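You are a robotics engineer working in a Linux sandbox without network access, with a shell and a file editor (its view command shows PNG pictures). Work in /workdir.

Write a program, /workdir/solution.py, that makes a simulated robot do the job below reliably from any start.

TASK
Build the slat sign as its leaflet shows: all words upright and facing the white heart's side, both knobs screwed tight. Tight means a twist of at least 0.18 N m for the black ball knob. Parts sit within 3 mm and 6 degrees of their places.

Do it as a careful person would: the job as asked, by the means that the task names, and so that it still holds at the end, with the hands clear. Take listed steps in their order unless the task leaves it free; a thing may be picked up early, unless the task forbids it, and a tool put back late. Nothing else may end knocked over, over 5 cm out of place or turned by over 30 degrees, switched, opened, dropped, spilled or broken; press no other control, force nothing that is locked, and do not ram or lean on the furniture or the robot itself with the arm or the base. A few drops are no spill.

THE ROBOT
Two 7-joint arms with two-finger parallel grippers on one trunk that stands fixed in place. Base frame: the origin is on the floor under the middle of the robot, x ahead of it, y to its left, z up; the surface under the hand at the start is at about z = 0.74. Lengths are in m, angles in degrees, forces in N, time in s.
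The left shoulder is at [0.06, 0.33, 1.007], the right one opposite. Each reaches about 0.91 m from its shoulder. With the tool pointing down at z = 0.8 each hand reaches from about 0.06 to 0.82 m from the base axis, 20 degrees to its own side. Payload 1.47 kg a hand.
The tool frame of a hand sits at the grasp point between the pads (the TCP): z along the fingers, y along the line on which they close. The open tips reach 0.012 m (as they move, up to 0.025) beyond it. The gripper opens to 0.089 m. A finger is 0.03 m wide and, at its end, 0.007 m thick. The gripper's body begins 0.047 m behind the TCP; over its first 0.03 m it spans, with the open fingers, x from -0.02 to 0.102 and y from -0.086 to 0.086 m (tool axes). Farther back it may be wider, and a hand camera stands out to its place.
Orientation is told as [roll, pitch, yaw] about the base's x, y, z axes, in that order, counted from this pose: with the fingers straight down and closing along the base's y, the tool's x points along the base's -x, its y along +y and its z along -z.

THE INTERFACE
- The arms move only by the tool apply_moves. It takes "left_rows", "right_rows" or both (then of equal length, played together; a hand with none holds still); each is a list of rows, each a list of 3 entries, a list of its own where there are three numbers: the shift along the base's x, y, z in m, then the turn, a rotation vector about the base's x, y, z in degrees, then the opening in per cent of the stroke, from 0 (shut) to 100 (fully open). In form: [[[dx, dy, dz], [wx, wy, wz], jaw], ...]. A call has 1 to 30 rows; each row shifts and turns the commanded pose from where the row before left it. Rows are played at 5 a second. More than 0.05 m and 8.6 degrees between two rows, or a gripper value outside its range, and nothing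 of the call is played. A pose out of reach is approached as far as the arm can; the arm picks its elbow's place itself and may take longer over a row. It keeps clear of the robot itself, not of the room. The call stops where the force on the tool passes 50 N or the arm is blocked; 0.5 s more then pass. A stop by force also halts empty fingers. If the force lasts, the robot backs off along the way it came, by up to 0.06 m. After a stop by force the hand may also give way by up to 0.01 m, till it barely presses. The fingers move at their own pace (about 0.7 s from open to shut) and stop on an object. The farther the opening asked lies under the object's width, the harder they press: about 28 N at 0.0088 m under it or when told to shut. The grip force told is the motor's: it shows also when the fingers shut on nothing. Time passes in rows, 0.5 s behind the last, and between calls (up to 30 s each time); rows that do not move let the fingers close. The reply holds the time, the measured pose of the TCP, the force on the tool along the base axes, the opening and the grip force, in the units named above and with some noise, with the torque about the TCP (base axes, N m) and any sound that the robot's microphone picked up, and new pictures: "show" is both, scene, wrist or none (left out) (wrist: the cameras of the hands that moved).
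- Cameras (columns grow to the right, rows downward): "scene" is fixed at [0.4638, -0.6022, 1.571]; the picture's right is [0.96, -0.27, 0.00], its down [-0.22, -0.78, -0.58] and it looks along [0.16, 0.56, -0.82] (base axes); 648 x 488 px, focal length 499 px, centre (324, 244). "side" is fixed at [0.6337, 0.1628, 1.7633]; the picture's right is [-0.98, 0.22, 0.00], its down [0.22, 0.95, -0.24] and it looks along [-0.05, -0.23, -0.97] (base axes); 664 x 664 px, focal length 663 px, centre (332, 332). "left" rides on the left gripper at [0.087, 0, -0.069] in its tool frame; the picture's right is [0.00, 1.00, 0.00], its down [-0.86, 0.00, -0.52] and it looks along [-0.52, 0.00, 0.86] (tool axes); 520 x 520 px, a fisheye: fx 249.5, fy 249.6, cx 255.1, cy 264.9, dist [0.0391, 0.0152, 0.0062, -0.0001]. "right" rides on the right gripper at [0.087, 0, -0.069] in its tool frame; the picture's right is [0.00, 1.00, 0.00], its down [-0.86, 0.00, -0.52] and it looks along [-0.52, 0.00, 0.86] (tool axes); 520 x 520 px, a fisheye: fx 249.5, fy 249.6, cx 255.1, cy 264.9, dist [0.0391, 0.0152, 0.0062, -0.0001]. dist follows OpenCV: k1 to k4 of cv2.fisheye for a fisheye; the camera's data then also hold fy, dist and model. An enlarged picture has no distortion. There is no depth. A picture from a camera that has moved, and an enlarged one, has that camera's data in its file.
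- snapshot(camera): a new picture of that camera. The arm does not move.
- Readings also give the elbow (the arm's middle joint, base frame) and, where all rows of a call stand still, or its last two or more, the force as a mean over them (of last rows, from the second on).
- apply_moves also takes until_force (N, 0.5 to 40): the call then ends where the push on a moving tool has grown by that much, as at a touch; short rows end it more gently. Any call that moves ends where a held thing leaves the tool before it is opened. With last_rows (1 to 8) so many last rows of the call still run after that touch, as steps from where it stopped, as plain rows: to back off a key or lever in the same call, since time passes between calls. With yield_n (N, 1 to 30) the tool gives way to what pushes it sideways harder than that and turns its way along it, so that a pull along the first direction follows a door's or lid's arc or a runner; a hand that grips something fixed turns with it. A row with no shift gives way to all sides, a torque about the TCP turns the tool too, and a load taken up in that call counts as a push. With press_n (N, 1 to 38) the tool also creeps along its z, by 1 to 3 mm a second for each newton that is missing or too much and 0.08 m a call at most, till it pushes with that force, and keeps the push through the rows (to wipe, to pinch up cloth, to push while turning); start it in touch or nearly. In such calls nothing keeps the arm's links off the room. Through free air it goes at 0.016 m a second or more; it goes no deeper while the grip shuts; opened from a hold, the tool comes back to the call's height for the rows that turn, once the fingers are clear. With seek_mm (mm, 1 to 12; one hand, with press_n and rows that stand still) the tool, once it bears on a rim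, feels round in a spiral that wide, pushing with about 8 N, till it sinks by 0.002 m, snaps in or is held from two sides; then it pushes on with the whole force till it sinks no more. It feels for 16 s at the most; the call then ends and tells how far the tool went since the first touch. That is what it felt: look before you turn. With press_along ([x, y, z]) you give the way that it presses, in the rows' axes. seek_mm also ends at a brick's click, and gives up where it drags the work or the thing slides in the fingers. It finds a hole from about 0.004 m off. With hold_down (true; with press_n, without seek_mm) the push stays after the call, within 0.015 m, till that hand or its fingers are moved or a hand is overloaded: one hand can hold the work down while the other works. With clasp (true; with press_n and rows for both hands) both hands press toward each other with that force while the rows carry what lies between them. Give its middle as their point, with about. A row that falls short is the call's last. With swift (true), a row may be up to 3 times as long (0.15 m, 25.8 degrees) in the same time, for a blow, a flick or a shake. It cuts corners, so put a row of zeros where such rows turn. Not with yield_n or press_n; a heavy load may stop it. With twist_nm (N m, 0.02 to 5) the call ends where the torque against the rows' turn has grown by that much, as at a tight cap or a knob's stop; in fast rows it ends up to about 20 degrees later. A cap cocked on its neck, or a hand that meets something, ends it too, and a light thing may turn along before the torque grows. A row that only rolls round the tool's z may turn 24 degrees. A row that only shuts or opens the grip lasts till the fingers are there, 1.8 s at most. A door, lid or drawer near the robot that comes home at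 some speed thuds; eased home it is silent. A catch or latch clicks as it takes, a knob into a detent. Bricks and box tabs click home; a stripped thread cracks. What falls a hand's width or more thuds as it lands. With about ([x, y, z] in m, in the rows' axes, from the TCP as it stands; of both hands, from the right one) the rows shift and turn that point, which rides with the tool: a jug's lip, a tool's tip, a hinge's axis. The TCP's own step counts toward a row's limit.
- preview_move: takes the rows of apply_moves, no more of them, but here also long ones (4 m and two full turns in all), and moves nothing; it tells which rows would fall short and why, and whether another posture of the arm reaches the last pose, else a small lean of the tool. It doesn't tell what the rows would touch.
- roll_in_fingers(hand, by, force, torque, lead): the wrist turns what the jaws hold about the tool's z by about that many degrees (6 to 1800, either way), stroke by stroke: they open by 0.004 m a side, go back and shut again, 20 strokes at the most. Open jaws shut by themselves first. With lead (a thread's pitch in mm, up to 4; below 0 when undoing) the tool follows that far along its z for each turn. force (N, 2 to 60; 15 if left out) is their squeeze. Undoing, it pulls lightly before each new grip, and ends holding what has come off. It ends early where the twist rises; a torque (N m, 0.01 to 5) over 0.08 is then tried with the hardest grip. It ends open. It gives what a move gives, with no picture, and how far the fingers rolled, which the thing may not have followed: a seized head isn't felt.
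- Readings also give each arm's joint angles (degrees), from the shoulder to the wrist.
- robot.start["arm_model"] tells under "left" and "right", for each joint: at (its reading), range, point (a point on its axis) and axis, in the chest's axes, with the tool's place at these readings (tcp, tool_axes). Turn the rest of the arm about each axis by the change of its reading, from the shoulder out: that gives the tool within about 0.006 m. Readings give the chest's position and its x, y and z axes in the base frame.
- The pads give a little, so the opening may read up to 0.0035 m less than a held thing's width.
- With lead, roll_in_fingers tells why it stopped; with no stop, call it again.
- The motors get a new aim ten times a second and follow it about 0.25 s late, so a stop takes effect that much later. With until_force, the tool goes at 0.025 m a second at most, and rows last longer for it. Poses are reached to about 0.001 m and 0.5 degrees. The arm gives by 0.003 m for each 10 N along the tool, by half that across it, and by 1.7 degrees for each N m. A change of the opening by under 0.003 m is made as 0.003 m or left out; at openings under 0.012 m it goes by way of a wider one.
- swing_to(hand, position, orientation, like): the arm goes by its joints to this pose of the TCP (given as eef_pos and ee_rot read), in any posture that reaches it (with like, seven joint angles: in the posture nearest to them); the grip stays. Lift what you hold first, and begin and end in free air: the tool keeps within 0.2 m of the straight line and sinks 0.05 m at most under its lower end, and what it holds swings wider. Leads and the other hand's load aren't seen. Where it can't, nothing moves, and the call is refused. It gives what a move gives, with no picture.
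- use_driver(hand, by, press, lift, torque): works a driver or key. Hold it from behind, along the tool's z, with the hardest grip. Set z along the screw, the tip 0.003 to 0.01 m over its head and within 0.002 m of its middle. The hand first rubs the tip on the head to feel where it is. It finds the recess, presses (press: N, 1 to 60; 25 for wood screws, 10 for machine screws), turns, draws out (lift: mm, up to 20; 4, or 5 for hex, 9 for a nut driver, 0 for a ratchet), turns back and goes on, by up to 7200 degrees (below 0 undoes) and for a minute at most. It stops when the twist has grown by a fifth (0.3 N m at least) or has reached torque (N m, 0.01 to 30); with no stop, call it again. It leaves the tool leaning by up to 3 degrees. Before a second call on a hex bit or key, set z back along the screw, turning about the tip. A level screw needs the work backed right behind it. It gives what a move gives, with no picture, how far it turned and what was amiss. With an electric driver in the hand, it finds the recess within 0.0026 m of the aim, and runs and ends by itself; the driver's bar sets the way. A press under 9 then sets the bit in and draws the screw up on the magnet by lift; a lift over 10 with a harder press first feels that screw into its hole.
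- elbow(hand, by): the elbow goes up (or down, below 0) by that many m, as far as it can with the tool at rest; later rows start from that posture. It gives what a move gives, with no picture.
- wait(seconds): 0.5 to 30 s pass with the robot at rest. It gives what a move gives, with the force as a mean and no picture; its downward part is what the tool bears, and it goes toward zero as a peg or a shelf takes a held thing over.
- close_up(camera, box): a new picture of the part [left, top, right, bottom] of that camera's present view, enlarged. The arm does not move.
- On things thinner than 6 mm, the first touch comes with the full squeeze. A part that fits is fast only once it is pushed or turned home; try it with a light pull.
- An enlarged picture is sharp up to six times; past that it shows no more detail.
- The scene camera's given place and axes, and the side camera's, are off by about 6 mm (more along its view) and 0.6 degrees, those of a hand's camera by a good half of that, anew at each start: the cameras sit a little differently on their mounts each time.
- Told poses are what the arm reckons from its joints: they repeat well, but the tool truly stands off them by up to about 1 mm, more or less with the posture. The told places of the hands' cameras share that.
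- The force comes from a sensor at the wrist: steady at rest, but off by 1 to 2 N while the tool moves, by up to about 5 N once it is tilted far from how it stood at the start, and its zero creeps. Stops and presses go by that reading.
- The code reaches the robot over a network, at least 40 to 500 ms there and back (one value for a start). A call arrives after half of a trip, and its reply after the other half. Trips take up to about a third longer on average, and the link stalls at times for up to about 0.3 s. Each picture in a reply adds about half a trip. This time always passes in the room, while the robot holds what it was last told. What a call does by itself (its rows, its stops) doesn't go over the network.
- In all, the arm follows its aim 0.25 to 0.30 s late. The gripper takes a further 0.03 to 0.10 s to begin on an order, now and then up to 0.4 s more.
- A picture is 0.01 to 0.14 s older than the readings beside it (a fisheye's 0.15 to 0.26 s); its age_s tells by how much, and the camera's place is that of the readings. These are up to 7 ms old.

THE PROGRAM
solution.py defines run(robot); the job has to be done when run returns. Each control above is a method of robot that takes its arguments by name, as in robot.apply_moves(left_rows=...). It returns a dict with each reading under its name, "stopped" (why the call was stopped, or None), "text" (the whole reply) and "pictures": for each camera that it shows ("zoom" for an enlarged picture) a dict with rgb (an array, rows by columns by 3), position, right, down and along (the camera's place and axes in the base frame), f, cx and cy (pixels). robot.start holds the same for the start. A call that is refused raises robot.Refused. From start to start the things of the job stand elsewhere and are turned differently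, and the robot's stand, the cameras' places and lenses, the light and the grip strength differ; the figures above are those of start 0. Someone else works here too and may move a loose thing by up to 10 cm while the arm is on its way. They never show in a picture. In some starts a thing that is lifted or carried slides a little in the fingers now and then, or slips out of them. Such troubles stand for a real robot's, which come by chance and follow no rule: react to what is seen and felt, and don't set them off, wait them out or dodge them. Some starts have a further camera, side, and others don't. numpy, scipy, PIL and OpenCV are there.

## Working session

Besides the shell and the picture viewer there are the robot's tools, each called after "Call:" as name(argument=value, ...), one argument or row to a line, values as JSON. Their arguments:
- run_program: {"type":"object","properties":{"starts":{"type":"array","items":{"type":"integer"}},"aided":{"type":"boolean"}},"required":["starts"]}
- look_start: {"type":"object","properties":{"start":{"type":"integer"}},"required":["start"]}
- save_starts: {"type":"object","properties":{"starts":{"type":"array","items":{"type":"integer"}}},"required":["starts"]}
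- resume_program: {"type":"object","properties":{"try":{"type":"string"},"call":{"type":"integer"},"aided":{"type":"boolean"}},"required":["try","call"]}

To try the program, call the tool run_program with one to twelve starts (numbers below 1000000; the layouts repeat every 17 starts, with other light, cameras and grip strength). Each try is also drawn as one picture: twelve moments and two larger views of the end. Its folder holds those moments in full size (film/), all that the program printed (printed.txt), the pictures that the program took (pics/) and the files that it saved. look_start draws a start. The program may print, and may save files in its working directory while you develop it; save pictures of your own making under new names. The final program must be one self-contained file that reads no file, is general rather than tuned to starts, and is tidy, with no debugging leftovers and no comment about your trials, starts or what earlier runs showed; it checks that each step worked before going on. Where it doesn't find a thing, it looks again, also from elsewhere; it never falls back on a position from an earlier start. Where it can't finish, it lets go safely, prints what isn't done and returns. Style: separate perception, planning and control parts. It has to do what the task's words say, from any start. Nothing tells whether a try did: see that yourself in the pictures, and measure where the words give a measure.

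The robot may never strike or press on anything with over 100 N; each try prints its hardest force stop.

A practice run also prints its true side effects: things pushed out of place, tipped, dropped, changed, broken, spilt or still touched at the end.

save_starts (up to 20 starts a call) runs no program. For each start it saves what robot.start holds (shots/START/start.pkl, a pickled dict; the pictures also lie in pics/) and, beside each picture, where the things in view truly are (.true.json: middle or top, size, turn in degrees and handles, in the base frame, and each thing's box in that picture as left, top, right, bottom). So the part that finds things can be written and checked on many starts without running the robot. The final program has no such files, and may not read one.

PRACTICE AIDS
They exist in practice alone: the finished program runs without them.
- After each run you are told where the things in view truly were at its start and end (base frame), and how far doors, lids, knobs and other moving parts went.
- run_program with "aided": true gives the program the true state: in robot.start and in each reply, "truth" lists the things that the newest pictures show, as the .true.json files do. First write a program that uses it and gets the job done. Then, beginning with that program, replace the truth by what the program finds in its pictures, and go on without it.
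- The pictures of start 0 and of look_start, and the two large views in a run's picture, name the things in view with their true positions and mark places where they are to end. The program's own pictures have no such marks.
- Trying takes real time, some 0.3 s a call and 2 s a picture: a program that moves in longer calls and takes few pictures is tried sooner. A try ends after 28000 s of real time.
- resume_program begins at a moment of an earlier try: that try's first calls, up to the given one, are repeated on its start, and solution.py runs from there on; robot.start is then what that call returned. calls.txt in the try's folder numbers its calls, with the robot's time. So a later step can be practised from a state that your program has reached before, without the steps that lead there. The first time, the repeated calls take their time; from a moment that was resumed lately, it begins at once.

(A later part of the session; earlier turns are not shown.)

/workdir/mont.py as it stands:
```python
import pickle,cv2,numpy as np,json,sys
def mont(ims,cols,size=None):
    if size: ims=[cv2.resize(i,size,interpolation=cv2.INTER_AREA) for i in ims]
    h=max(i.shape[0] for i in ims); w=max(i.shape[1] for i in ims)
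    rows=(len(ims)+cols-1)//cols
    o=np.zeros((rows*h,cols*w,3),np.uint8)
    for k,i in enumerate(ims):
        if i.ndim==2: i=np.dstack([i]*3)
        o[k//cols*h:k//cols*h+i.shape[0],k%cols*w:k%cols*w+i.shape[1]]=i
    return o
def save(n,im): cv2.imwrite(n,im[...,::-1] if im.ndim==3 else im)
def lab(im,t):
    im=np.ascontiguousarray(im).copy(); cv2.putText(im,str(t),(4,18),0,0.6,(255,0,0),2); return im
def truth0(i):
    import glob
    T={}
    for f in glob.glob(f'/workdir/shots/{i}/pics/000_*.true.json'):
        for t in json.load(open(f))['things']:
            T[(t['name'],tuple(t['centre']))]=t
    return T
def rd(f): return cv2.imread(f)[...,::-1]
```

```bash
cd /workdir && cat src/g_arm.py src/h_grasp.py src/i_plan.py
```

```text
# ======================================================================================
# Planning: the arms
# ======================================================================================


class Arm:
    """Kinematics of one arm, from the model that the robot gives."""

    def __init__(self, model, chest):
        self.at = np.array(model["at"])
        self.low, self.high = np.array(model["range"], float).T
        self.points = apply(chest, model["point"])
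        self.axes = unit(np.array(model["axis"]) @ chest[:3, :3].T)
        self.tool = chest @ pose(model["tcp"], Rotation.from_matrix(np.transpose(model["tool_axes"])).as_matrix())
        self.shoulder = self.points[0]
        self.postures = {}

    def forward(self, joints):
        """The tool's pose, and a point on each joint's axis and that axis."""
        r, t = np.eye(3), np.zeros(3)
        points, axes = np.empty((7, 3)), np.empty((7, 3))
        for k, change in enumerate(joints - self.at):
            points[k], axes[k] = r @ self.points[k] + t, r @ self.axes[k]
            r = r @ rot(self.axes[k] * change)
            t = points[k] - r @ self.points[k]
        return pose(t, r) @ self.tool, points, axes

    def links(self, joints):
        """Points along the arm, from its foot to the wrist; the last six are on the forearm."""
        points = self.forward(joints)[1]
        corners = [self.shoulder - 0.25 * EZ, self.shoulder, points[2], points[3], points[5], points[6]]
        return np.concatenate([np.linspace(a, b, count + 1)[1:]
                               for a, b, count in zip(corners, corners[1:], (4, 5, 1, 5, 1))])

    def posture(self, tool):
        """Joint angles that reach a pose with the elbow up and away from the joints' ends, or None."""
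        key = np.round(tool * 1000).astype(int).tobytes()
        if key not in self.postures:
            self.postures[key] = self.solve(tool)
        return self.postures[key]

    def solve(self, tool, least_bend=32.0):
        out = tool[:3, 3] - 0.247 * tool[:3, 2] - self.shoulder
        if not 0.17 < np.linalg.norm(out) < 0.73:
            return None
        joints = np.array([heading(out) * self.axes[0, 2], 0.0, 0.0, 100.0, 0.0, 80.0, 0.0])
        now, _, axes = self.forward(joints)
        joints[6] = (heading(tool[:3, 1]) - heading(now[:3, 1])) * np.sign(axes[6, 2])
        for step in range(40):
            joints[6] = (joints[6] + 180) % 360 - 180
            now, points, axes = self.forward(joints)
            error = np.r_[(tool[:3, 3] - now[:3, 3]) / 0.3, cv2.Rodrigues(tool[:3, :3] @ now[:3, :3].T)[0].ravel()]
            slope = np.c_[np.cross(axes, now[:3, 3] - points) / 0.3, axes].T
            excess = joints[6] - np.clip(joints[6], -160, 160)
            if np.linalg.norm(error) < 0.002 and abs(excess) < 2:
                break
            spare = np.eye(7)[6] * (abs(excess) > 0 and step > 6) + np.eye(7)[2] * (0.02 if step > 6 else 1.0)
            slope, error = np.r_[slope, [spare]], np.r_[error, -np.radians(excess) * spare[6]]
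            change = np.degrees(np.linalg.solve(slope.T @ slope + 0.002 * np.eye(7), slope.T @ error))
            joints += change * min(1.0, 25 / (np.abs(change).max() + 1e-9))
            joints[3] = max(joints[3], least_bend)
        else:
            return None
        return joints if np.all((joints > self.low + 8) & (joints < self.high - 8)) else None


# ======================================================================================
# Planning: grasps and seats
# ======================================================================================

FINGER_GAP = 0.006  # between each open finger and the part
HOVER = 0.06  # how far over a grasp the hand stops to look


@dataclass(eq=False)
class Grasp:
    tool: np.ndarray  # the tool's pose in the part's frame
    width: float
    cost: float = 0.0


def opening_for(width):
    return min(width + 2 * FINGER_GAP, STROKE)


def over(tool, height=HOVER):
    """The tool drawn up from a grasp, in the plane of its pads."""
    return shifted(tool, height * unit(EZ - tool[:3, 1] * tool[2, 1]))


def grasp_family(shape, closing, sides, heights, alongs=(0.0,), leans=(0,)):
    """Grasps that close along one direction and come from the given sides.

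    A spot just inside the pads' lowest edge or corner lies so far toward that side (height)
    and so far along it, from the part's middle.
    """
    width = 2 * 0.014 if shape is KNOB else abs(shape.size @ closing)
    grasps = []
    for side, height, along, lean, flip in itertools.product(sides, heights, alongs, leans, (1, -1)):
        y, z = flip * closing, -rot(closing * lean) @ side
        x = np.cross(y, z)
        spot = shape.middle + side * height + np.cross(closing, side) * along
        tcp = spot - z * (tip_reach(width) - 0.006) + x * 0.009 * np.clip(2 * x @ side, -1, 1)
        cost = abs(lean) / 60 + 10 * abs(along) + 100 * (height - min(heights))
        grasps.append(Grasp(pose(tcp, np.stack([x, y, z], axis=1)), width, cost))
    return grasps


# Grasps with which a part is built in.
FITTING_GRASPS = {
    FOOT: grasp_family(FOOT, EY, [EZ], [0.001], (0, -0.02, 0.02, -0.04, 0.04)),
    POST: [replace(grasp, cost=grasp.cost + 0.25 * (1 - grasp.tool[0, 0]) + 60 * (grasp.width - 0.026))
           for closing in (EY, EX) for grasp in grasp_family(POST, closing, [EZ], [0.039], leans=(0, -15, 15))],
    SLAT: grasp_family(SLAT, EY, [EZ], [0.007], (0, -0.012, 0.012, -0.03, 0.03)),
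    RAIL: grasp_family(RAIL, EY, [EZ, -EZ], [0.0025], (0, -0.02, 0.02, -0.04, 0.04)),
    KNOB: [grasp for yaw in range(0, 180, 30) for grasp in grasp_family(KNOB, rot(EZ * yaw) @ EY, [EZ], [0.0])],
}
# Further grasps, with which it is turned upright.
LEANS = (0, -20, 20, -35, 35, -45, 45, -55, 55)
ALONGS = (0, -0.025, 0.025, -0.05, 0.05)
TURNING_GRASPS = {
    FOOT: [],
    POST: [grasp for closing, side in ((EY, EX), (EX, EY))
           for grasp in grasp_family(POST, closing, [side, -side], [0.0, 0.006], (0, -0.02, 0.02, -0.04, 0.04), LEANS)],
    SLAT: (grasp_family(SLAT, EY, [EZ, -EZ], [0.002, 0.008], ALONGS, LEANS)
           + grasp_family(SLAT, EZ, [EY, -EY], [0.002, 0.0045, 0.0065], ALONGS, LEANS)),
    RAIL: (grasp_family(RAIL, EY, [EZ, -EZ], [0.0025, 0.005], ALONGS, LEANS)
           + grasp_family(RAIL, EZ, [EY, -EY], [0.003], ALONGS, LEANS)),
    KNOB: grasp_family(KNOB, EY, [rot(EY * turn) @ EZ for turn in range(-220, 40, 10)], [0.0, 0.0015, 0.003]),
}
# The directions of a part that may point up when it is set down, from the best to the worst.
UPS = {
    FOOT: [EZ],
    POST: [EZ, EX, -EX, EY, -EY],
    SLAT: [EZ, EX, -EX, -EZ, EY, -EY],
    RAIL: [EZ, -EZ, EX, -EX, EY, -EY],
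    KNOB: [EZ, rot(EY * -18) @ EZ, -EX],  # let go with a slight tilt, it rocks onto its base
}


def seats_of(part, scene):
    """The poses in the foot's frame that the leaflet allows for a part."""
    if part.shape is SLAT:
        return [pose(EZ * (FOOT_HEIGHT + SLAT_HEIGHT * (scene.slats.index(part) + 0.5)))]
    if part.shape is RAIL:
        return [pose(EZ * (POST_TOP + RAIL_HEIGHT / 2), rot(turn)) for turn in 180 * np.eye(4, 3)]
    if part.shape is POST:
        seats = [pose((-TENON_X, 0, FOOT_HEIGHT))]
    else:
        seats = [pose((-TENON_X, 0, POST_TOP + RAIL_HEIGHT + KNOB_WAIST), rot(EZ * yaw)) for yaw in range(0, 360, 90)]
    taken = [other.seat[0, 3] for other in scene.built if other.shape is part.shape]
    return [seat for seat in seats + [HALF_TURN @ seat for seat in seats] if seat[0, 3] not in taken]


def entry_pose(part, seat, scene):
    """The pose over its seat at which a part first meets the tenon, the grooves or the studs."""
    if part.shape is POST:
        return scene.foot.pose @ shifted(seat, EZ * TENON_HEIGHT)
    mouth = (0.0125, 0, POST_HEIGHT) if part.shape is SLAT else (0, 0, POST_HEIGHT + STUD_HEIGHT)
    a, b = (apply(post.pose, mouth) for post in sorted(scene.posts, key=lambda post: post.seat[0, 3]))
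    position = (a + b) / 2 + (b - a) / 2 * seat[0, 3] / TENON_X + EZ * part.shape.size[2] / 2
    return pose(position, axes_zx(EZ, b - a) @ seat[:3, :3])


# ======================================================================================
# Planning: transfers and viewpoints
# ======================================================================================

CRUISE = NOMINAL_TABLE_Z + 0.245  # a travelling hand and its load stay above this height
PARK = {hand: pose((0.3, 0.5 * SIDE[hand], 1.08), pointing_down(180)) for hand in HANDS}
EASY_REACH = 0.66  # from a shoulder, measured level


@dataclass
class Transfer:
    """One hand takes a part to its seat in the sign or, failing that, to a place on the board."""
    part: Part
    hand: str
    grasp: Grasp
    seat: np.ndarray = None
    place: np.ndarray = None


@functools.lru_cache(maxsize=None)
def hand_points(opening):
    """Points that cover the hand, and the room that each of them needs."""
    boxes = finger_boxes(opening) + list(HAND_BOXES)
    tips = np.concatenate([box_surface(*box, 0.007) for box in boxes[:4]])
    rest = np.concatenate([box_surface(*box, 0.016) for box in boxes[4:]])
    return np.r_[tips, rest], np.r_[np.full(len(tips), 0.0015), np.full(len(rest), 0.006)]


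def can_set_down(shape, grasp, up):
    """Whether the hand stays clear of the table when it sets a part down with this direction upward."""
    if up @ grasp.tool[:3, 2] > -0.42 or abs(up @ grasp.tool[:3, 1]) > 0.1:
        return False
    points, margins = hand_points(round(grasp.width, 4))
    return np.min(apply(grasp.tool, points) @ up - margins) > np.min(shape.surface @ up)


class Obstacles:
    def __init__(self, solids):
        self.solids = solids
        corners = np.array([apply(place, box_corners(box)) for place, box in solids])
        self.low, self.high = corners.min(axis=1), corners.max(axis=1)

    def crowding(self, points, margins=0.0, roomy=0.015):
        """0 where the points have ample room, about 1 for each solid that they graze, infinite in a clash."""
        reach = np.max(margins) + roomy
        near = np.all((self.low < points.max(axis=0) + reach) & (self.high > points.min(axis=0) - reach), axis=1)
        total = 0.0
        for k in np.flatnonzero(near):
            room = np.min(box_distance(points, *self.solids[k]) - margins)
            if room < 0:
                return np.inf
            total += max(1 - room / roomy, 0) ** 2
        return total

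    def hand_crowding(self, tool, opening):
        points, margins = hand_points(round(opening, 4))
        return self.crowding(apply(tool, points), margins)


class Planner:
    def __init__(self, scene, arms):
        self.scene, self.arms = scene, arms

    def obstacles(self, hand, *without):
        """The things on the table, the bench with the walls beside it, the arms' feet and the parked arm."""
        beside = [BENCH + [(-0.5, side * 1.4, 0), (0, side * 1.4, 1)] for side in (-1, 1)]
        robot = [centred_box((0.15, 0.15, 0.4), arm.shoulder - 0.13 * EZ) for arm in self.arms.values()]
        robot += [centred_box((0.3, 1.0, 0.1), (0, 0, 0.72)), centred_box((0.3, 0.2, 0.6), PARK[OTHER[hand]][:3, 3] + 0.27 * EZ)]
        return Obstacles([(self.scene.board, box) for box in [BENCH] + beside] + self.scene.solids(*without)
                         + [(pose(), box) for box in robot])

    def within_reach(self, hand, tool):
        """The tool, drawn toward the shoulder as far as the arm needs; None if that doesn't help."""
        arm = self.arms[hand]
        inward = unit((arm.shoulder - tool[:3, 3]) * (1, 1, 0))
        nearer = (shifted(tool, inward * pull) for pull in (0, 0.015, 0.03, 0.05, 0.08, 0.12))
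        return next((place for place in nearer if arm.posture(place) is not None), None)

    def way_up(self, hand, tool, load=None):
        """Poses from this one up to where the hand can travel."""
        points = hand_points(0.0)[0]
        if load:
            points = np.r_[points, apply(load.pose, load.part.shape.corners)]
        top = shifted(tool, EZ * max(CRUISE - apply(tool, points)[:, 2].min(), 0))
        reached = self.within_reach(hand, top)
        way = (top if reached is None else reached)[:3, 3] - tool[:3, 3]
        return [shifted(tool, way * (share ** 2, share ** 2, share)) for share in np.linspace(0, 1, 2 + int(way[2] / 0.04))]

    def arm_cost(self, hand, tool, obstacles):
        """How awkward a pose is for the arm; infinite if it can't take it."""
        arm = self.arms[hand]
        joints = arm.posture(tool)
        if joints is None:
            return np.inf
        return (ramp(joints[3], 70, 30) + 0.6 * ramp(abs(joints[6]), 110, 165) + ramp(abs(joints[2]), 0, 40)
                + obstacles.crowding(arm.links(joints)[-6:], ARM_RADIUS))

    def visit_cost(self, load, tool, obstacles):
        """How awkward it is to come down to a pose and take or leave a load there."""
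        if tool[2, 2] > -0.42 or abs(tool[2, 1]) > 0.6:
            return np.inf
        opening, cost = opening_for(load.width), 2 * (1 + tool[2, 2]) ** 2

        def terms():
            yield 0.5 * obstacles.hand_crowding(tool, opening)
            yield 0.5 * obstacles.hand_crowding(tool, load.width)
            yield self.arm_cost(load.hand, tool, obstacles)
            way = self.way_up(load.hand, over(tool), load)
            yield 0.3 * self.arm_cost(load.hand, way[-1], obstacles)
            for place in [over(tool, HOVER / 4), over(tool, HOVER / 2)] + way:
                yield 0.1 * obstacles.hand_crowding(place, opening)

        for term in terms():
            cost += term
            if cost == np.inf:
                break
        return cost

    def picks(self, part, place, grasps):
        """The ways to take a part from a place, each a cost, a hand and a grasp; the cheapest first."""
        found = []
        for hand in HANDS:
            obstacles = self.obstacles(hand, part)
            for grasp in grasps:
                load = Load(hand, part, inverse(grasp.tool), grasp.width)
                found.append((grasp.cost + self.visit_cost(load, place @ grasp.tool, obstacles), hand, grasp))
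        return sorted((pick for pick in found if pick[0] < np.inf), key=lambda pick: pick[0])

    def direct_transfer(self, part, place):
        best, best_cost = None, np.inf
        obstacles = {hand: self.obstacles(hand, part) for hand in HANDS}
        for pick_cost, hand, grasp in self.picks(part, place, FITTING_GRASPS[part.shape]):
            load = Load(hand, part, inverse(grasp.tool), grasp.width)
            for seat in seats_of(part, self.scene) if pick_cost < best_cost else ():
                entry = entry_pose(part, seat, self.scene)
                depth = min(entry[2, 3] - (self.scene.foot.pose @ seat)[2, 3], 0.03)
                tool = shifted(entry, -EZ * depth) @ grasp.tool
                cost = pick_cost + self.visit_cost(load, tool, obstacles[hand])
                if cost < best_cost:
                    best, best_cost = Transfer(part, hand, grasp, seat=seat), cost
        return best

    def free_places(self, part, up):
        """Poses on the board with this direction of the part upward; those with most room first."""
        shape, board = part.shape, self.scene.board
        others = Obstacles([solid for solid in self.scene.solids(part) if solid[1] is not BOARD.boxes[0]])
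        spots = apply(board, [(x, y, 0) for x in np.linspace(-0.14, 0.14, 11) for y in np.linspace(-0.3, 0.3, 21)])
        room = np.min([box_distance(spots, *solid) for solid in others.solids], axis=0)
        merit = np.minimum(room, 0.1) - 0.15 * np.linalg.norm(spots[:, :2] - (0.44, 0), axis=1)
        lying = axes_zx(up, EZ if abs(up[0]) > 0.5 else EX).T
        for spot, yaw in itertools.product(spots[spread_out(spots, merit, 0.05, 16)], range(0, 360, 30)):
            turn = rot(EZ * yaw) @ lying
            place = pose(spot + EZ * np.max((shape.middle - shape.surface) @ up) - turn @ shape.middle, turn)
            points = apply(place, shape.surface)
            on_board = np.all(np.abs(apply(inverse(board), points)[:, :2]) < BOARD.size[:2] / 2)
            if on_board and others.crowding(points, 0.02) < np.inf:
                yield place

    def set_downs(self, part, picks, places):
        """For each of the places that one of the picks serves, its cost and the transfer."""
        obstacles = {hand: self.obstacles(hand, part) for hand in HANDS}
        for place in places:
            best, best_cost, failures = None, np.inf, 0
            for pick_cost, hand, grasp in picks:
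                if pick_cost < best_cost and failures < 12:
                    load = Load(hand, part, inverse(grasp.tool), grasp.width)
                    cost = pick_cost + self.visit_cost(load, place @ grasp.tool, obstacles[hand])
                    failures += cost >= best_cost
                    if cost < best_cost:
                        best, best_cost = Transfer(part, hand, grasp, place=place), cost
            if best:
                yield best_cost, best

    def place_for(self, load):
        """Where a hand can put its load away: a free place, or else the one that it came from."""
        part, grasp = load.part, Grasp(inverse(load.pose), load.width)
        ups = [up for up in UPS[part.shape] if can_set_down(part.shape, grasp, up)]
        places = (place for up in ups for place in self.free_places(part, up))
        return next((transfer.place for _, transfer in self.set_downs(part, [(0, load.hand, grasp)], places)), part.pose)

    def regrasps(self, part, place):
        """Transfers that set a part down elsewhere; those that leave it most nearly upright first."""
        picks = self.picks(part, place, FITTING_GRASPS[part.shape] + TURNING_GRASPS[part.shape])
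        for up in UPS[part.shape]:
            usable = [pick for pick in picks if can_set_down(part.shape, pick[2], up)]
            options = self.set_downs(part, usable, self.free_places(part, up) if usable else ())
            for _ in range(3):
                batch = sorted(itertools.islice(options, 14), key=lambda option: option[0])
                yield from (transfer for _, transfer in batch[:4])

    def chain(self, part, place, stops):
        """The first transfer of a chain that brings a part to its seat with so many stops, or None."""
        if not stops:
            return self.direct_transfer(part, place)
        return next((transfer for transfer in self.regrasps(part, place)
                     if self.chain(part, transfer.place, stops - 1)), None)

    def clearing(self, part):
        """A transfer that takes one of a part's neighbours out of the way, or None."""
        points = apply(part.pose, part.shape.surface)
        gaps = {other: box_distance(points, *other.solids[0]).min()
                for other in self.scene.loose if other is not part and other.pose is not None}
        return next((transfer for other in sorted(gaps, key=gaps.get) if gaps[other] < 0.1
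                     for transfer in self.regrasps(other, other.pose)), None)

    def next_transfer(self, part, least_stops):
        chains = (self.chain(part, part.pose, stops) for stops in range(least_stops, 3))
        return next(filter(None, chains), None) or next(self.regrasps(part, part.pose), None) or self.clearing(part)

    def site_strain(self, foot):
        """How far a sign on this foot would be from being easy to build; 0 if it is."""
        ends = apply(foot, [EX * TENON_X, -EX * TENON_X, (0, 0, 0)])
        reach = np.array([np.linalg.norm((ends - arm.shoulder)[:, :2], axis=1) for arm in self.arms.values()])
        leaflet_room = box_distance(ends + EZ * POST_TOP, self.scene.leaflet, EASEL).min()
        return max(reach[:, :2].min(axis=0).max() - EASY_REACH, reach[:, 2].max() - EASY_REACH - 0.01, 0.1 - leaflet_room, 0)

    def better_site(self):
        """The least move of the foot after which the sign is easy to build, or None."""
        foot, board = self.scene.foot, self.scene.board
        others = Obstacles([solid for solid in self.scene.solids(foot) if solid[1] is not BOARD.boxes[0]])
        steps = np.linspace(-0.15, 0.15, 31)
        changes = sorted(itertools.product(steps, steps, range(-50, 51, 25)), key=lambda c: np.hypot(*c[:2]) + abs(c[2]) / 1500)
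        places = (shifted(turned(foot.pose, EZ * yaw, foot.middle), (x, y, 0)) for x, y, yaw in changes)
        places = (place for place in places if not self.site_strain(shifted(place, EX * 0.005))
                  and np.all(np.abs(apply(inverse(board) @ place, FOOT.corners)[:, :2]) < BOARD.size[:2] / 2 + 0.01)
                  and others.crowding(apply(place, FOOT.surface), 0.025) < np.inf)
        picks = self.picks(foot, foot.pose, FITTING_GRASPS[FOOT])
        return next((transfer for _, transfer in self.set_downs(foot, picks, places)), None)

    def deepest(self, load, tool, depth):
        """How far, up to that depth, the hand can go down from a pose and open there."""
        obstacles = self.obstacles(load.hand, load.part)
        for step in np.arange(0.02, depth, 0.002):
            if obstacles.hand_crowding(shifted(tool, -EZ * step), opening_for(load.width)) == np.inf:
                return step - 0.002
        return depth

    def viewpoint(self, hand, target, bearing, yaw_now):
        """A travelling pose from which the hand's camera sees a point from about this bearing, or None."""
        options = []
        for swerve, distance, twist, sink in itertools.product(
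                (0, -25, 25, -50, 50), (0.17, 0.13, 0.09, 0.04), range(-90, 91, 30), (0, 0.04)):
            yaw = bearing + swerve + twist + 180
            turn = pointing_down(yaw)
            eye = target + rot(EZ * (bearing + swerve)) @ EX * distance * (1 - 4 * sink)
            tool = pose(np.r_[(eye - turn @ CAMERA_MOUNT[:3, 3])[:2], max(target[2] + 0.25 - sink, CRUISE + 0.03)], turn)
            effort = abs(twist) / 4000 + abs((yaw - yaw_now + 180) % 360 - 180) / 3000
            options.append((effort + sink - distance * np.cos(np.radians(swerve)), tool))
        obstacles = self.obstacles(hand)
        return next((tool for _, tool in sorted(options, key=lambda option: option[0])
                     if self.arm_cost(hand, tool, obstacles) < 1.3 and not obstacles.hand_crowding(tool, STROKE)), None)
```

```bash
cd /workdir && cat src/j_rig.py src/k_skills.py src/l_job.py
```

```text
# ======================================================================================
# Control: plain moves and pictures
# ======================================================================================

SETTLE = 4  # still rows after which the arm is at rest


class Rig:
    """The robot with its latest readings."""

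    def __init__(self, robot):
        self.robot = robot
        self.readings = dict(robot.start)
        chest = pose(self.readings["chest position"], np.transpose(self.readings["chest axes"]))
        self.arms = {hand: Arm(self.readings["arm_model"][hand], chest) for hand in HANDS}
        self.calibration = {hand: Calibration() for hand in HANDS}
        self.aim = {hand: self.tool(hand) for hand in HANDS}
        self.opening = {hand: STROKE for hand in HANDS}
        self.lens = {hand: self.snapshot(hand) for hand in HANDS}

    def tool(self, hand):
        turn = Rotation.from_euler("xyz", self.readings[hand + "_ee_rot"], degrees=True)
        return pose(self.readings[hand + "_eef_pos"], turn.as_matrix() @ TOOL_DOWN)

    def width(self, hand):
        return self.readings[hand + "_grip_width"]

    def joints(self, hand):
        return np.array(self.readings[hand + "_joint angles"])

    def call(self, name, **arguments):
        try:
            reply = getattr(self.robot, name)(**arguments)
        except self.robot.Refused as refusal:
            raise Setback(f"{name} was refused: {refusal}") from refusal
        self.readings.update(reply)
        trace_call(self, name, arguments, reply)  #DEV
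        return reply

    def rows(self, hand, goal, step, turn_step=8.0):
        """Rows that take the hand's aim straight to a goal."""
        shift, turn = goal[:3, 3] - self.aim[hand][:3, 3], rotvec(goal @ inverse(self.aim[hand]))
        count = int(max(np.linalg.norm(shift) / step, np.linalg.norm(turn) / turn_step) + 0.999)
        self.aim[hand] = goal
        return [[(shift / count).tolist(), (turn / count).tolist()] for _ in range(count)]

    def play(self, rows, rest, **options):
        """Plays each hand's rows, then holds still for some. Gives why it was stopped, or None."""
        count = max(max(map(len, rows.values())) + rest, 1)
        full = {hand + "_rows": [row + [100 * self.opening[hand] / STROKE]
                                 for row in own + [[[0, 0, 0], [0, 0, 0]]] * (count - len(own))]
                for hand, own in rows.items()}
        for first in range(0, count, 30):
            stopped = self.call("apply_moves", **{key: own[first:first + 30] for key, own in full.items()}, **options)["stopped"]
            if stopped:
                self.aim.update({hand: self.tool(hand) for hand in rows})
                return stopped
        return None

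    def move(self, hand, *goals, step=0.04, rest=0):
        """Moves through free air."""
        stopped = self.play({hand: [row for goal in goals for row in self.rows(hand, goal, step)]}, rest)
        if stopped or pose_gap(self.aim[hand], self.tool(hand))[0] > 0.015:
            self.aim[hand] = self.tool(hand)
            raise Setback(f"the {hand} hand didn't get there: {stopped or 'out of reach'}")

    def feel(self, hand, goal, force, step=0.005, rest=1):
        """Moves toward a pose until the hand meets that force. Gives how far it stopped short."""
        self.play({hand: self.rows(hand, goal, step)}, rest, until_force=force)
        return pose_gap(goal, self.tool(hand))[0]

    def settle(self, hand, goal, point):
        """Eases the hand to a pose, and makes up for what a point that rides with it is still off."""
        if self.feel(hand, goal, force=6, step=0.004, rest=SETTLE) > 0.004:
            raise Setback(f"the {hand} hand met something on its way")
        miss = (point - apply(self.tool(hand) @ inverse(goal), point)) * (1, 1, 0)
        print("      home", mm(miss))  #DEV
        if np.linalg.norm(miss) > 0.0006:
            self.move(hand, shifted(self.aim[hand], miss), rest=2)

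    def set_opening(self, hand, opening):
        self.opening[hand] = opening
        self.play({hand: []}, 2)

    def swing(self, hand, goal):
        posture = self.arms[hand].posture(goal)
        if posture is None:
            raise Setback(f"the {hand} hand can't reach {goal[:3, 3].round(2)}")
        angles = Rotation.from_matrix(goal[:3, :3] @ TOOL_DOWN).as_euler("xyz", degrees=True)
        stopped = self.call("swing_to", hand=hand, position=goal[:3, 3].tolist(), orientation=angles.tolist(),
                            like=posture.tolist())["stopped"]
        self.aim[hand] = self.tool(hand) if stopped else goal
        if stopped:
            raise Setback(f"the {hand} hand didn't get there: {stopped}")

    def roll(self, hand, angle, torque):
        """Screws down what is between the fingers. Gives how far they rolled and why they stopped, or None."""
        reply = self.call("roll_in_fingers", hand=hand, by=angle, force=20, torque=torque, lead=1.0)
        self.aim[hand], self.opening[hand] = self.tool(hand), self.width(hand)
        print("   keys", [k for k in reply if not k.startswith(HANDS)], reply[hand + "_grip_force"]); reply.setdefault("fingers rolled", float(reply["text"].split("fingers rolled:")[1].split()[0]))  #DEV
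        return reply["fingers rolled"], reply["stopped"]

    def view_of(self, hand, picture):
        arm_points = np.concatenate([arm.links(self.joints(name)) for name, arm in self.arms.items()])
        view = View(picture, self.width(hand), self.calibration[hand], arm_points)
        trace_view(self, hand, view, picture)  #DEV
        return view

    def snapshot(self, hand):
        return self.view_of(hand, self.call("snapshot", camera=hand)["pictures"][hand])

    def close_up(self, hand, points, margin=0.015):
        """An enlarged view of the points."""
        lens, calibration = self.lens[hand], self.calibration[hand]
        local = apply(inverse(self.tool(hand) @ calibration.mount @ calibration.offset), points)
        pixels = lens.pixels_of(local)
        spare = margin * lens.focal[0] / np.linalg.norm(local, axis=1, keepdims=True)
        low, high = (pixels - spare).min(axis=0), (pixels + spare).max(axis=0)
        half = int(np.clip((high - low).max() / 2, 40, 200))
        x, y = np.clip((low + high) / 2, half, np.array(lens.rgb.shape[1::-1]) - half).astype(int).tolist()
        reply = self.call("close_up", camera=hand, box=[x - half, y - half, x + half, y + half])
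        return self.view_of(hand, reply["pictures"]["zoom"])


# ======================================================================================
# Control: looking, picking and setting down
# ======================================================================================

# Where the left hand looks from in a survey: x, y and yaw. The right one mirrors them.
STATIONS = [(0.42, 0.38, 25), (0.42, 0.38, 110), (0.42, 0.38, 195), (0.42, 0.38, 280), (0.6, 0.36, 180),
            (0.58, 0.1, 180), (0.4, 0.1, 265), (0.4, 0.1, 180), (0.4, 0.1, 95), (0.4, 0.1, 10)]


class Hands:
    """Moves over the table, one hand at a time, and keeps the scene up to date."""

    def __init__(self, robot):
        self.rig, self.scene = Rig(robot), Scene()
        self.planner = Planner(self.scene, self.rig.arms)
        self.load = None
        self.surveys = 0

    def rise(self, hand):
        load = self.load if self.load and self.load.hand == hand else None
        way = self.planner.way_up(hand, self.rig.aim[hand], load)
        if pose_gap(way[0], way[-1])[0] > 0.01:
            self.rig.move(hand, *way, step=0.03 if load else 0.045)

    def park(self, hand):
        if pose_gap(self.rig.tool(hand), PARK[hand])[0] > 0.01:
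            self.rise(hand)
            self.rig.swing(hand, PARK[hand])

    def go(self, hand, tool):
        """Travels over everything to a pose, and comes to rest there."""
        self.park(OTHER[hand])
        self.rise(hand)
        way = self.planner.way_up(hand, tool, self.load)
        self.rig.swing(hand, way[-1])
        self.rig.move(hand, *way[::-1], step=0.03, rest=SETTLE)
        self.check_grip()

    def survey(self):
        """Looks over the whole table with both hands, each time from slightly other places."""
        rig, scene = self.rig, self.scene
        ahead, twist = ((0, 0), (0.04, 15), (-0.04, -15))[self.surveys % 3]
        self.surveys += 1
        views, tools, finger_views = ({hand: [] for hand in HANDS} for _ in range(3))
        for number, stations in enumerate(zip(STATIONS, STATIONS[::-1])):
            goals = {hand: pose((x + ahead, SIDE[hand] * y, CRUISE + 0.055), pointing_down(SIDE[hand] * (yaw + twist)))
                     for hand, (x, y, yaw) in zip(HANDS, stations)}
            for hand in HANDS if number == 0 else ():
                self.rise(hand)
                rig.swing(hand, goals[hand])
                rig.opening[hand] = STROKE
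            rig.play({hand: rig.rows(hand, goals[hand], 0.045) for hand in HANDS}, SETTLE)
            for hand, station in zip(HANDS, stations):
                views[hand].append(rig.snapshot(hand))
                tools[hand].append(rig.tool(hand))
                if station is STATIONS[-1] and scene.board is None:
                    finger_views[hand] = [rig.close_up(hand, apply(rig.tool(hand), [(0, y, 0)]), 0.028) for y in (-0.047, 0.047)]
        both = views["left"] + views["right"]
        if scene.board is None:
            heights = {}
            for hand in HANDS:
                rig.calibration[hand], heights[hand] = calibrate(views[hand], tools[hand], finger_views[hand])
            board_z = np.mean(list(heights.values()))
            scene.leaflet, scene.board = find_leaflet(both, board_z - BOARD_THICKNESS), find_board(both, board_z)
        scene.find_parts(both)

    def nearest_hand(self, target):
        return min(HANDS, key=lambda hand: np.linalg.norm(target - self.rig.arms[hand].shoulder)
                   + 0.3 * np.linalg.norm(target - self.rig.tool(hand)[:3, 3]))

    def look_at(self, hand, points, bearings):
        """Close views of the points from each bearing."""
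        target, views = (points.min(axis=0) + points.max(axis=0)) / 2, []
        for bearing in bearings:
            tool = self.planner.viewpoint(hand, target, bearing, heading(-self.rig.tool(hand)[:3, 0]))
            if tool is not None:
                self.rig.opening[hand] = STROKE
                self.go(hand, tool)
                views.append(self.rig.close_up(hand, points))
        if not views:
            raise Setback(f"the {hand} hand can't look at {target.round(2)}")
        return views

    def inspect(self, part):
        """Measures how a loose part lies. Gives whether it shows which way round it is."""
        if part.pose is None:
            raise Setback(f"the {part.name} isn't in sight")
        bearing = heading(part.pose[:3, :3] @ (0.4 if self.surveys % 2 else -0.4, 1, 0.6))
        turns = (0, 120, 240) if part.shape is KNOB else (0, 180)
        views = self.look_at(self.nearest_hand(part.middle), apply(part.pose, part.shape.corners),
                             [bearing + turn for turn in turns])
        fit, sure = examine(part, views, self.scene.solids(part))
        trace_fit("exam", part, fit)  #DEV
        if fit.quality < FOUND:
            raise Setback(f"the {part.name} isn't where it was")
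        part.pose = fit.pose
        if part.shape is KNOB:
            part.pose = pose(part.middle, axes_zx(fit.pose[:3, 2], 0.001 * EX - EZ))
        return sure

    def check_grip(self):
        if self.load and abs(self.rig.width(self.load.hand) - self.load.width) > 0.0045:
            raise Setback(f"the {self.load.part.name} isn't in the fingers as it should be")

    def take_hold(self, part, hand, grasp):
        rig = self.rig
        self.rise(hand)
        rig.opening[hand] = opening_for(grasp.width)
        self.go(hand, over(part.pose @ grasp.tool))
        view = rig.close_up(hand, apply(part.pose, part.shape.corners))
        fit = self.scene.refit(part, [view], (0, 1) if part.shape is KNOB else SLIDE, 0.005)
        if fit.quality < FOUND:
            raise Setback(f"the {part.name} isn't where it was")
        part.pose, tool = fit.pose, fit.pose @ grasp.tool
        rig.move(hand, over(tool, HOVER - 0.01))
        if rig.feel(hand, tool, force=6) > 0.004:
            raise Setback(f"the fingers met something on their way to the {part.name}")
        rig.set_opening(hand, 0.0)
        print("      grip", rig.readings[hand + "_grip_force"])  #DEV
        if abs(rig.width(hand) - grasp.width) > 0.0045:
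            rig.set_opening(hand, opening_for(max(grasp.width, rig.width(hand))))
            raise Setback(f"the fingers didn't get hold of the {part.name}")
        slid = apply(inverse(rig.tool(hand)), tool[:3, 3]) * (1, 0, 1)
        self.load = Load(hand, part, shifted(inverse(grasp.tool), slid), grasp.width)

    def pick(self, transfer):
        self.take_hold(transfer.part, transfer.hand, transfer.grasp)
        self.rig.move(transfer.hand, shifted(self.rig.aim[transfer.hand], EZ * 0.02), step=0.007)
        self.check_grip()

    def measure_load(self):
        """Measures how the load sits in the fingers."""
        load, part = self.load, self.load.part
        view = self.rig.close_up(load.hand, apply(self.rig.tool(load.hand) @ load.pose, part.shape.corners))
        moves = SHIFT if part.shape is KNOB else ANY_MOVE
        fits = [fit_edges(part.shape, part.colour, view.tool @ load.pose, [view], moves, reach, finest=0.0005)
                for reach in (0.002, 0.01)]
        fit = max(fits, key=lambda other: other.evidence + 6 * (other is fits[0]))
        trace_fit("held", replace(part, pose=view.tool @ load.pose), fit); print("      in hand", pp(inverse(load.pose) @ inverse(view.tool) @ fit.pose), [f.evidence for f in fits])  #DEV
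        if fit.quality < FOUND:
            raise Setback(f"the {part.name} isn't in the fingers as it should be")
        load.pose = inverse(view.tool) @ fit.pose

    def let_go(self):
        load, rig = self.load, self.rig
        load.part.pose, load.part.seat, self.load = rig.tool(load.hand) @ load.pose, load.seat, None
        rig.set_opening(load.hand, opening_for(load.width))
        rig.move(load.hand, over(rig.aim[load.hand]), step=0.012)
        self.rise(load.hand)

    def set_down(self, place, measure=True):
        load, rig = self.load, self.rig
        load.seat = None
        self.go(load.hand, shifted(place, EZ * 0.04) @ inverse(load.pose))
        if measure:
            self.measure_load()
            rig.settle(load.hand, shifted(place, EZ * 0.006) @ inverse(load.pose), place[:3, 3])
        rig.feel(load.hand, shifted(place, -EZ * 0.008) @ inverse(load.pose), force=3, step=0.001)
        self.let_go()

    def free_hands(self):
        """Puts away what is held, and lifts both hands clear."""
        load = self.load
        if load:
            self.rig.play({load.hand: []}, SETTLE)
            width = self.rig.width(load.hand)
            if width < 0.003 or self.rig.opening[load.hand]:
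                self.let_go()
            else:
                load.width = width
                self.set_down(self.planner.place_for(load), measure=False)
        for hand in HANDS:
            self.rise(hand)


# ======================================================================================
# Control: building the sign
# ======================================================================================

TRIES = 6  # for each part
TIGHT = 0.25  # N m, safely over the twist that makes a knob tight
# Where a part is tried around its aim: shifts along and across the sign, and of its ends against each other.
TAPS = 0.0011 * np.array([(0, 0, 0), (0, 1, 0), (0, -1, 0), (1, 0, 0), (-1, 0, 0), (0, 0, 1), (0, 0, -1),
                          (1, 1, 1), (-1, -1, 1), (1, -1, -1), (-1, 1, -1)])


class Builder(Hands):
    def __init__(self, robot):
        super().__init__(robot)
        self.tight = set()

    def measure_sign(self, hand, swerve=0):
        """Measures the sign from its back and its front, with an empty hand. Gives the views."""
        front = heading(-self.scene.foot.pose[:3, 1]) + swerve
        views = self.look_at(hand, self.scene.sign_corners(), (front + 180, front))
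        self.scene.refit_sign(views)
        return views

    def bring_over(self, entry):
        """Takes the load over its entry pose, and makes sure on the way that the sign is still there."""
        load, scene = self.load, self.scene
        tool = shifted(entry, EZ * 0.025) @ inverse(load.pose)
        top = self.planner.way_up(load.hand, tool, load)[-1]
        across = scene.foot.pose[:3, 1]
        across = across * np.sign(across @ (self.rig.arms[load.hand].shoulder - top[:3, 3]))
        aside = self.planner.within_reach(load.hand, shifted(top, across * 0.08))
        self.go(load.hand, top if aside is None else aside)
        view = self.rig.close_up(load.hand, scene.sign_corners(), 0.008)
        view.cover(apply(view.tool @ load.pose, load.part.shape.surface))
        if not scene.sign_shows(view):
            raise Setback("the sign isn't where it was")
        self.go(load.hand, tool)

    def tap(self, place, depth):
        """Lowers the load lightly through a pose, by that depth at most. Gives how far it sank below it."""
        load, rig = self.load, self.rig
        start = shifted(place, EZ * 0.005)
        rig.settle(load.hand, start @ inverse(load.pose), start[:3, 3])
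        force = 8 if load.part.shape is POST else 3.5
        rig.feel(load.hand, shifted(rig.aim[load.hand], -EZ * (0.005 + depth)), force, step=0.001)
        self.check_grip()
        print("   tap sunk", mm(place[2, 3] - (rig.tool(load.hand) @ load.pose)[2, 3]))  #DEV
        return place[2, 3] - (rig.tool(load.hand) @ load.pose)[2, 3]

    def lift_off(self, sunk):
        self.rig.move(self.load.hand, shifted(self.rig.aim[self.load.hand], EZ * (max(sunk, 0) + 0.005)), rest=1)

    def tap_in(self, entry, spread):
        """Taps the load down at and around its entry pose. Gives whether it found its way in."""
        load, shape = self.load, self.load.part.shape
        self.measure_load()
        caught, axes = 0.006, self.scene.foot.pose[:3, :3]
        if shape is KNOB:  # it sinks so little that the stud's height is felt first, beside the hole
            rim = self.tap(shifted(entry, self.rig.tool(load.hand)[:3, 1] * 0.005), 0.006)
            self.lift_off(rim)
            caught = rim + 0.0023
        for along, across, skew in TAPS * spread:
            twist = EZ * np.degrees(2 * skew / shape.size[0])
            sunk = self.tap(shifted(turned(entry, twist, entry[:3, 3]), axes @ (along, across, 0)), caught + 0.004)
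            if sunk > caught:
                return True
            self.lift_off(sunk)
        return False

    def lower_home(self):
        """Slides the load down to its seat, or as far as the hand fits between the posts."""
        load, rig = self.load, self.rig
        tool = rig.aim[load.hand]
        depth = (tool @ load.pose)[2, 3] - (self.scene.foot.pose @ load.seat)[2, 3] + 0.004
        goal = shifted(tool, -EZ * self.planner.deepest(load, tool, depth))
        for force in (6, 12):
            if rig.feel(load.hand, goal, force, step=0.003) < 0.006:
                break

    def screw_tight(self):
        """Turns the held knob down its stud, until a fresh grip meets the full twist at once."""
        load, rig = self.load, self.rig
        axis = (rig.tool(load.hand) @ load.pose)[:2, 3]
        lowest = (self.scene.foot.pose @ load.seat @ FITTING_GRASPS[KNOB][0].tool)[2, 3]
        for angle in (40, 720, 720, 720, 720, 360, 180, 180):
            rolled, stopped = rig.roll(load.hand, angle, TIGHT)
            if stopped and "torque" in stopped and rolled < 45:
                self.tight.add(load.part)
                break
            now = rig.tool(load.hand)
            rig.move(load.hand, pose(np.r_[axis, max(now[2, 3], lowest)], axes_zx(-EZ, now[:3, 0])), rest=2)

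    def drive_home(self):
        if self.load.part.shape is KNOB:
            self.screw_tight()
        else:
            self.lower_home()
        self.let_go()

    def fit_in(self, transfer):
        self.measure_sign(transfer.hand)
        entry = entry_pose(transfer.part, transfer.seat, self.scene)
        self.pick(transfer)
        self.bring_over(entry)
        self.load.seat = transfer.seat
        if not any(self.tap_in(entry, spread) for spread in (1, 2)):
            raise Setback(f"the {transfer.part.name} doesn't go in")
        self.drive_home()

    def fetch(self, part):
        """Takes a loose part to its seat, setting it down on the way as often as that needs."""
        for _ in range(6):
            sure = self.inspect(part)
            transfer = self.planner.next_transfer(part, 0 if sure else 1)
            if transfer is None:
                raise Setback(f"no hand can take the {part.name}")
            if transfer.seat is not None:
                self.fit_in(transfer)
                return
            print("   via", transfer.part.name, transfer.hand, transfer.place[2, :3].round(1), transfer.place[:2, 3].round(2))  #DEV
            self.pick(transfer)
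            self.set_down(transfer.place)
        raise Setback(f"the {part.name} doesn't stay upright")

    def height_over_seat(self, part):
        """Looks how far over its seat a part is stuck; if it isn't there at all, it counts as loose again."""
        for swerve in (0, 30):
            views = self.measure_sign(self.nearest_hand(self.scene.foot.middle), swerve)
            fit = self.scene.fit_over_seat(part, views)
            if fit.quality > FOUND:
                print("   seated", part.name, mm(fit.pose[2, 3] - (self.scene.foot.pose @ part.seat)[2, 3]), round(pose_gap(fit.pose, self.scene.foot.pose @ part.seat)[1], 1), part.shape is SLAT and round(word_match(part.colour, fit.pose, views, self.scene.solids(part)), 2))  #DEV
                part.pose = fit.pose
                return fit.pose[2, 3] - (self.scene.foot.pose @ part.seat)[2, 3]
        part.seat = None
        raise Setback(f"the {part.name} isn't in the sign")

    def build_in(self, part):
        if part.seat is None:
            self.fetch(part)
        for _ in range(3):
            if self.height_over_seat(part) < 0.003 and (part.shape is not KNOB or part in self.tight):
                return
            self.tight.discard(part)
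            for _, hand, grasp in self.planner.picks(part, part.pose, FITTING_GRASPS[part.shape])[:1]:
                self.take_hold(part, hand, grasp)
                self.load.seat = part.seat
                self.drive_home()
        raise Setback(f"the {part.name} doesn't go all the way down")

    def place_foot(self, foot):
        """Moves the foot if the hands can't work well where it lies."""
        self.inspect(foot)
        transfer = self.planner.better_site() if self.planner.site_strain(foot.pose) else None
        if transfer:
            self.pick(transfer)
            self.set_down(transfer.place)
            self.inspect(foot)

    def persist(self, step, part):
        """Does a step. After a setback it frees the hands, looks over the table again and starts the step anew."""
        for attempt in range(TRIES):
            try:
                if attempt or not self.surveys:
                    self.free_hands()
                    self.survey()
                print("==", part.name, "t", self.rig.readings["time"], "real", round(time.time() - TR["t0"]))  #DEV
                step(part)
                return True
            except Setback as setback:
                print(f"Setback: {setback}.")
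        return False

    def build(self):
        """Builds the sign in the leaflet's order. Gives the parts that aren't in place."""
        scene = self.scene
        order = [scene.foot, *scene.posts, *scene.slats, scene.rail, *scene.knobs]
        while order and self.persist(self.place_foot if order[0] is scene.foot else self.build_in, order[0]):
            order.pop(0)
        return order

    def withdraw(self):
        for _ in range(2):
            try:
                self.free_hands()
                for hand in HANDS:
                    self.park(hand)
                return
            except Setback as setback:
                print(f"Setback: {setback}.")


def run(robot):
    sys.stdout = open("out.txt", "w", buffering=1)  #DEV
    builder = Builder(robot)
    missing = builder.build()
    builder.withdraw()
    if missing:
        print("The sign isn't finished. Not in place: " + ", ".join(part.name for part in missing) + ".")
    else:
        print("The sign is built and both knobs are tight.")
```

```bash
cd /workdir && ls runs | tail -16; grep -h "keys" runs/013*/out.txt | cut -c1-200 | sed -E 's/\] [0-9.]+$/]/' | sort | uniq -c; cat dev.py; cat vf.py; cat s.py; grep -h "seated" runs/013*/out.txt | awk '{print $2,$3,$4,$5,$6}' | grep slat | sort | awk '{printf "%s; ", $0}'
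```

```text
010_start12
010_start2
011_start0
012_start12
013_start10
013_start11
013_start13
013_start15
013_start16
013_start3
013_start4
013_start5
013_start6
013_start7
013_start8
013_start9
    120    keys ['stopped', 'text', 'time', 'chest position', 'chest axes', 'fingers rolled', 'strokes', 'truth', 'pictures']
import glob,sys,time
for _f in sorted(glob.glob('/workdir/src/*.py'))+['/workdir/trace.py']: exec(compile(open(_f).read(),_f,'exec'))
from mont import *
_S=pickle.load(open('/workdir/shots/0/start.pkl','rb')); ARMS={h:Arm(_S['arm_model'][h],pose(_S['chest position'])) for h in HANDS}
def mkview(p,cal=None):
    arm=np.concatenate([ARMS[h].links(np.array(p['state'][h+'_joint angles'])) for h in HANDS])
    v=View(p,p['state'][p['cam']+'_grip_width'],Calibration() if cal is None else Calibration(*cal[p['cam']][:4]),arm); v.tag=p['tag']; return v
def draw(v,shape,place,solids=(),sc=1,im=None):
    im=cv2.resize((255*(v.rgb/255)**0.7).astype(np.uint8),None,fx=sc,fy=sc) if im is None else im; sp=visible_edges(shape,place,v,solids)
    for u,o in zip(v.project(sp[0]),sp[3]): cv2.circle(im,tuple(np.round(((u+.5)*sc-.5)*8).astype(int)),8,(255,0,0) if o else (0,255,0),-1,cv2.LINE_AA,3)
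    return im
def stream(fn):
    with open(fn,'rb') as f:
        while True:
            try: yield pickle.load(f)
            except EOFError: return
def loadviews(d,ns=None):
    V={}
    for p in stream(f'/workdir/runs/{d}/views.pkl'):
        if ns is not None and p['n'] not in ns: continue
        p['rgb']=cv2.imdecode(p.pop('jpg'),1); v=View(p,p['opening'],Calibration(*p['cal']),p['arm']); v.n=p['n']; v.truth=p['truth']; v.p=p; V[v.n]=v
    return V
def shape_of(n): return dict(foot=FOOT,post=POST,slat=SLAT,rail=RAIL,knob=KNOB)[n.split()[-1]]
from dev import *
# usage: vf.py run n1,n2,... [size]: shows the views just before the fits at call numbers, with the fits drawn
d=sys.argv[1]; ns=list(map(int,sys.argv[2].split(','))); size=int(sys.argv[3]) if len(sys.argv)>3 else 520
F=list(stream(f'runs/{d}/fits.pkl')); allv=[p['n'] for p in stream(f'runs/{d}/views.pkl')]; fn=sorted({f[0] for f in F}); ims=[]
for n in ns:
    prev=max([m for m in fn if m<n]+[0]); V=loadviews(d,[k for k in allv if prev<k<=n][-4:])
    for v in V.values():
        im=None
        for f in F:
            if f[0]==n: im=draw(v,shape_of(f[2]),f[4],sc=size/v.rgb.shape[0],im=im)
        ims.append(lab(im,v.n))
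save('v/a.png',mont(ims,min(len(ims),1560//size)))
import re,sys,numpy as np,glob
# compact anomaly summary of runs
def show(d):
    print('#####',d.split('/')[-1]); cur=''
    try: L=open(d+'/out.txt').read().split('\n')
    except FileNotFoundError: return
    for l in L:
        if l.startswith(('   #','      home')):
            if 'STOP' in l and 'changed by as much' not in l and 'twist at the wrist' not in l: print(l[:40],l[l.index('STOP'):][:150])
            continue
        m=re.search(r'(\w+) #\d+ (.*?) \[.* y(\S+) T(\S+) .*o(\S+) d(\S+) f(\S+) (?:\| err \[(.*)\] yaw (\S+) tilt (\S+))?',l)
        if m:
            w,n,y,T,o,d_,f,e,ty,tt=m.groups()
            e=np.abs(np.array(e.split(),float)+(0,0,2)).max() if e else 0
            if e>(5 if w=='found' else 3) or float(o)<0.62 or float(f)<0.62: print(re.sub(r'\s+',' ',l)[:150])
        elif l.startswith('=='): print(l.split(' t ')[0][3:].replace(' ','')[:9]+'@'+l.split()[-3].split('.')[0],end=' ')
        elif l.startswith('   tap'): print(l.split()[-1],end=' ')
        elif l.startswith('   shows'):
            if sum(eval(l[8:]))<25: print(l)
        elif l.startswith('   seated'):
            a=l.split()
            if abs(float(a[-3]))>2 or float(a[-2])>4 or (a[-1]!='False' and float(a[-1])<0.6): print(l)
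        elif l.startswith('word'):
            if max(map(float,re.findall(r'[\d.]+',l)))<0.65: print(l)
        elif l.startswith(('calib','post var','knob var','      in hand','      grip','   keys')) or not l: pass
        else: print(l[:200])
for a in sys.argv[1:]:
    for d in sorted(glob.glob(f'/workdir/runs/{a}'),key=lambda s:int(s.split('start')[-1])): show(d)
black slat -0.0 0.0 0.72; black slat -0.1 0.1 0.81; black slat -0.1 0.1 0.92; black slat -0.5 0.0 0.84; black slat 0.1 0.0 0.78; black slat 0.2 0.1 0.84; black slat 0.2 0.1 0.87; black slat 0.2 0.2 0.88; black slat 0.3 0.0 0.89; black slat 0.4 0.1 0.77; black slat 0.4 0.2 0.77; black slat 0.8 0.1 0.9; brown slat -0.2 0.3 0.81; brown slat -0.4 0.1 0.78; brown slat -0.4 0.2 0.82; brown slat -0.5 0.2 0.68; brown slat -0.6 0.4 0.8; brown slat -0.7 0.4 0.87; brown slat -0.8 0.4 0.79; brown slat -1.6 0.2 0.88; brown slat -1.8 0.1 0.52; brown slat 0.0 0.1 0.64; brown slat 0.2 0.4 0.81; brown slat 0.3 0.4 0.76; brown slat 29.4 0.3 0.39; brown slat 29.5 0.0 0.32; brown slat 29.6 0.0 0.3; brown slat 29.7 0.0 0.32; brown slat 29.8 0.0 0.37; brown slat 30.1 0.1 0.4; brown slat 30.1 0.3 0.4; brown slat 30.3 0.1 0.37; brown slat 30.5 0.1 0.38; brown slat 30.7 0.1 0.41; brown slat 31.0 0.1 0.45; green slat -0.5 0.1 0.89; green slat -0.5 0.2 0.8; green slat -0.5 0.3 0.76; green slat -0.9 0.6 0.81; green slat -1.0 0.2 0.89; green slat 0.1 0.1 0.85; green slat 0.1 0.1 0.91; green slat 0.2 0.0 0.89; green slat 0.3 0.1 0.84; green slat 0.4 0.1 0.9; green slat 0.8 0.0 0.81; green slat 1.1 0.1 0.85; white slat -0.2 0.1 0.61; white slat -0.4 0.0 0.81; white slat -0.4 0.1 0.65; white slat -0.4 0.2 0.47; white slat -0.5 0.1 0.56; white slat -0.5 0.1 0.65; white slat -0.8 0.1 0.84; white slat 0.2 0.2 0.6; white slat 0.4 0.1 0.86; white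 slat 0.5 0.2 0.82; white slat 0.8 0.0 0.84; white slat 1.3 0.3 0.76; 
```

```bash
cd /workdir && grep -h "  seat #.*brown" runs/013_start{4,5}/out.txt | cut -c1-150; n=$(grep -h -m1 "  seat #.*brown" runs/013_start4/out.txt | sed -E 's/.*#([0-9]+) .*/\1/'); python3 vf.py 013_start4 $n 700
```

```text
  seat #232 brown slat [504.5 -92.7 815.8] y8.8 T0.1 ch 30.1mm 0.1deg o0.94 d0.68 f0.97 | err [-1.5  0.3 28.8] yaw 9.0 tilt 0
  seat #238 brown slat [504.4 -92.6 815.1] y8.9 T0.3 ch 29.4mm 0.3deg o0.95 d0.69 f0.97 | err [-1.6  0.4 28.1] yaw 9.0 tilt 0
  seat #244 brown slat [504.3 -93.  786.1] y8.8 T0.4 ch 0.3mm 0.4deg o0.94 d0.87 f0.96 | err [-1.7  0.  -0.9] yaw 9.0 tilt 0
  seat #161 brown slat [501.1 -68.4 815.9] y110.3 T0.3 ch 30.1mm 0.3deg o0.96 d0.71 f0.97 | err [-0.9  0.6 28.9] yaw 110.0 tilt 0
  seat #168 brown slat [502.  -68.1 785.4] y110.4 T0.4 ch 0.8mm 0.4deg o0.84 d0.67 f0.95 | err [ 0.   0.9 -1.6] yaw 110.0 tilt 0
```

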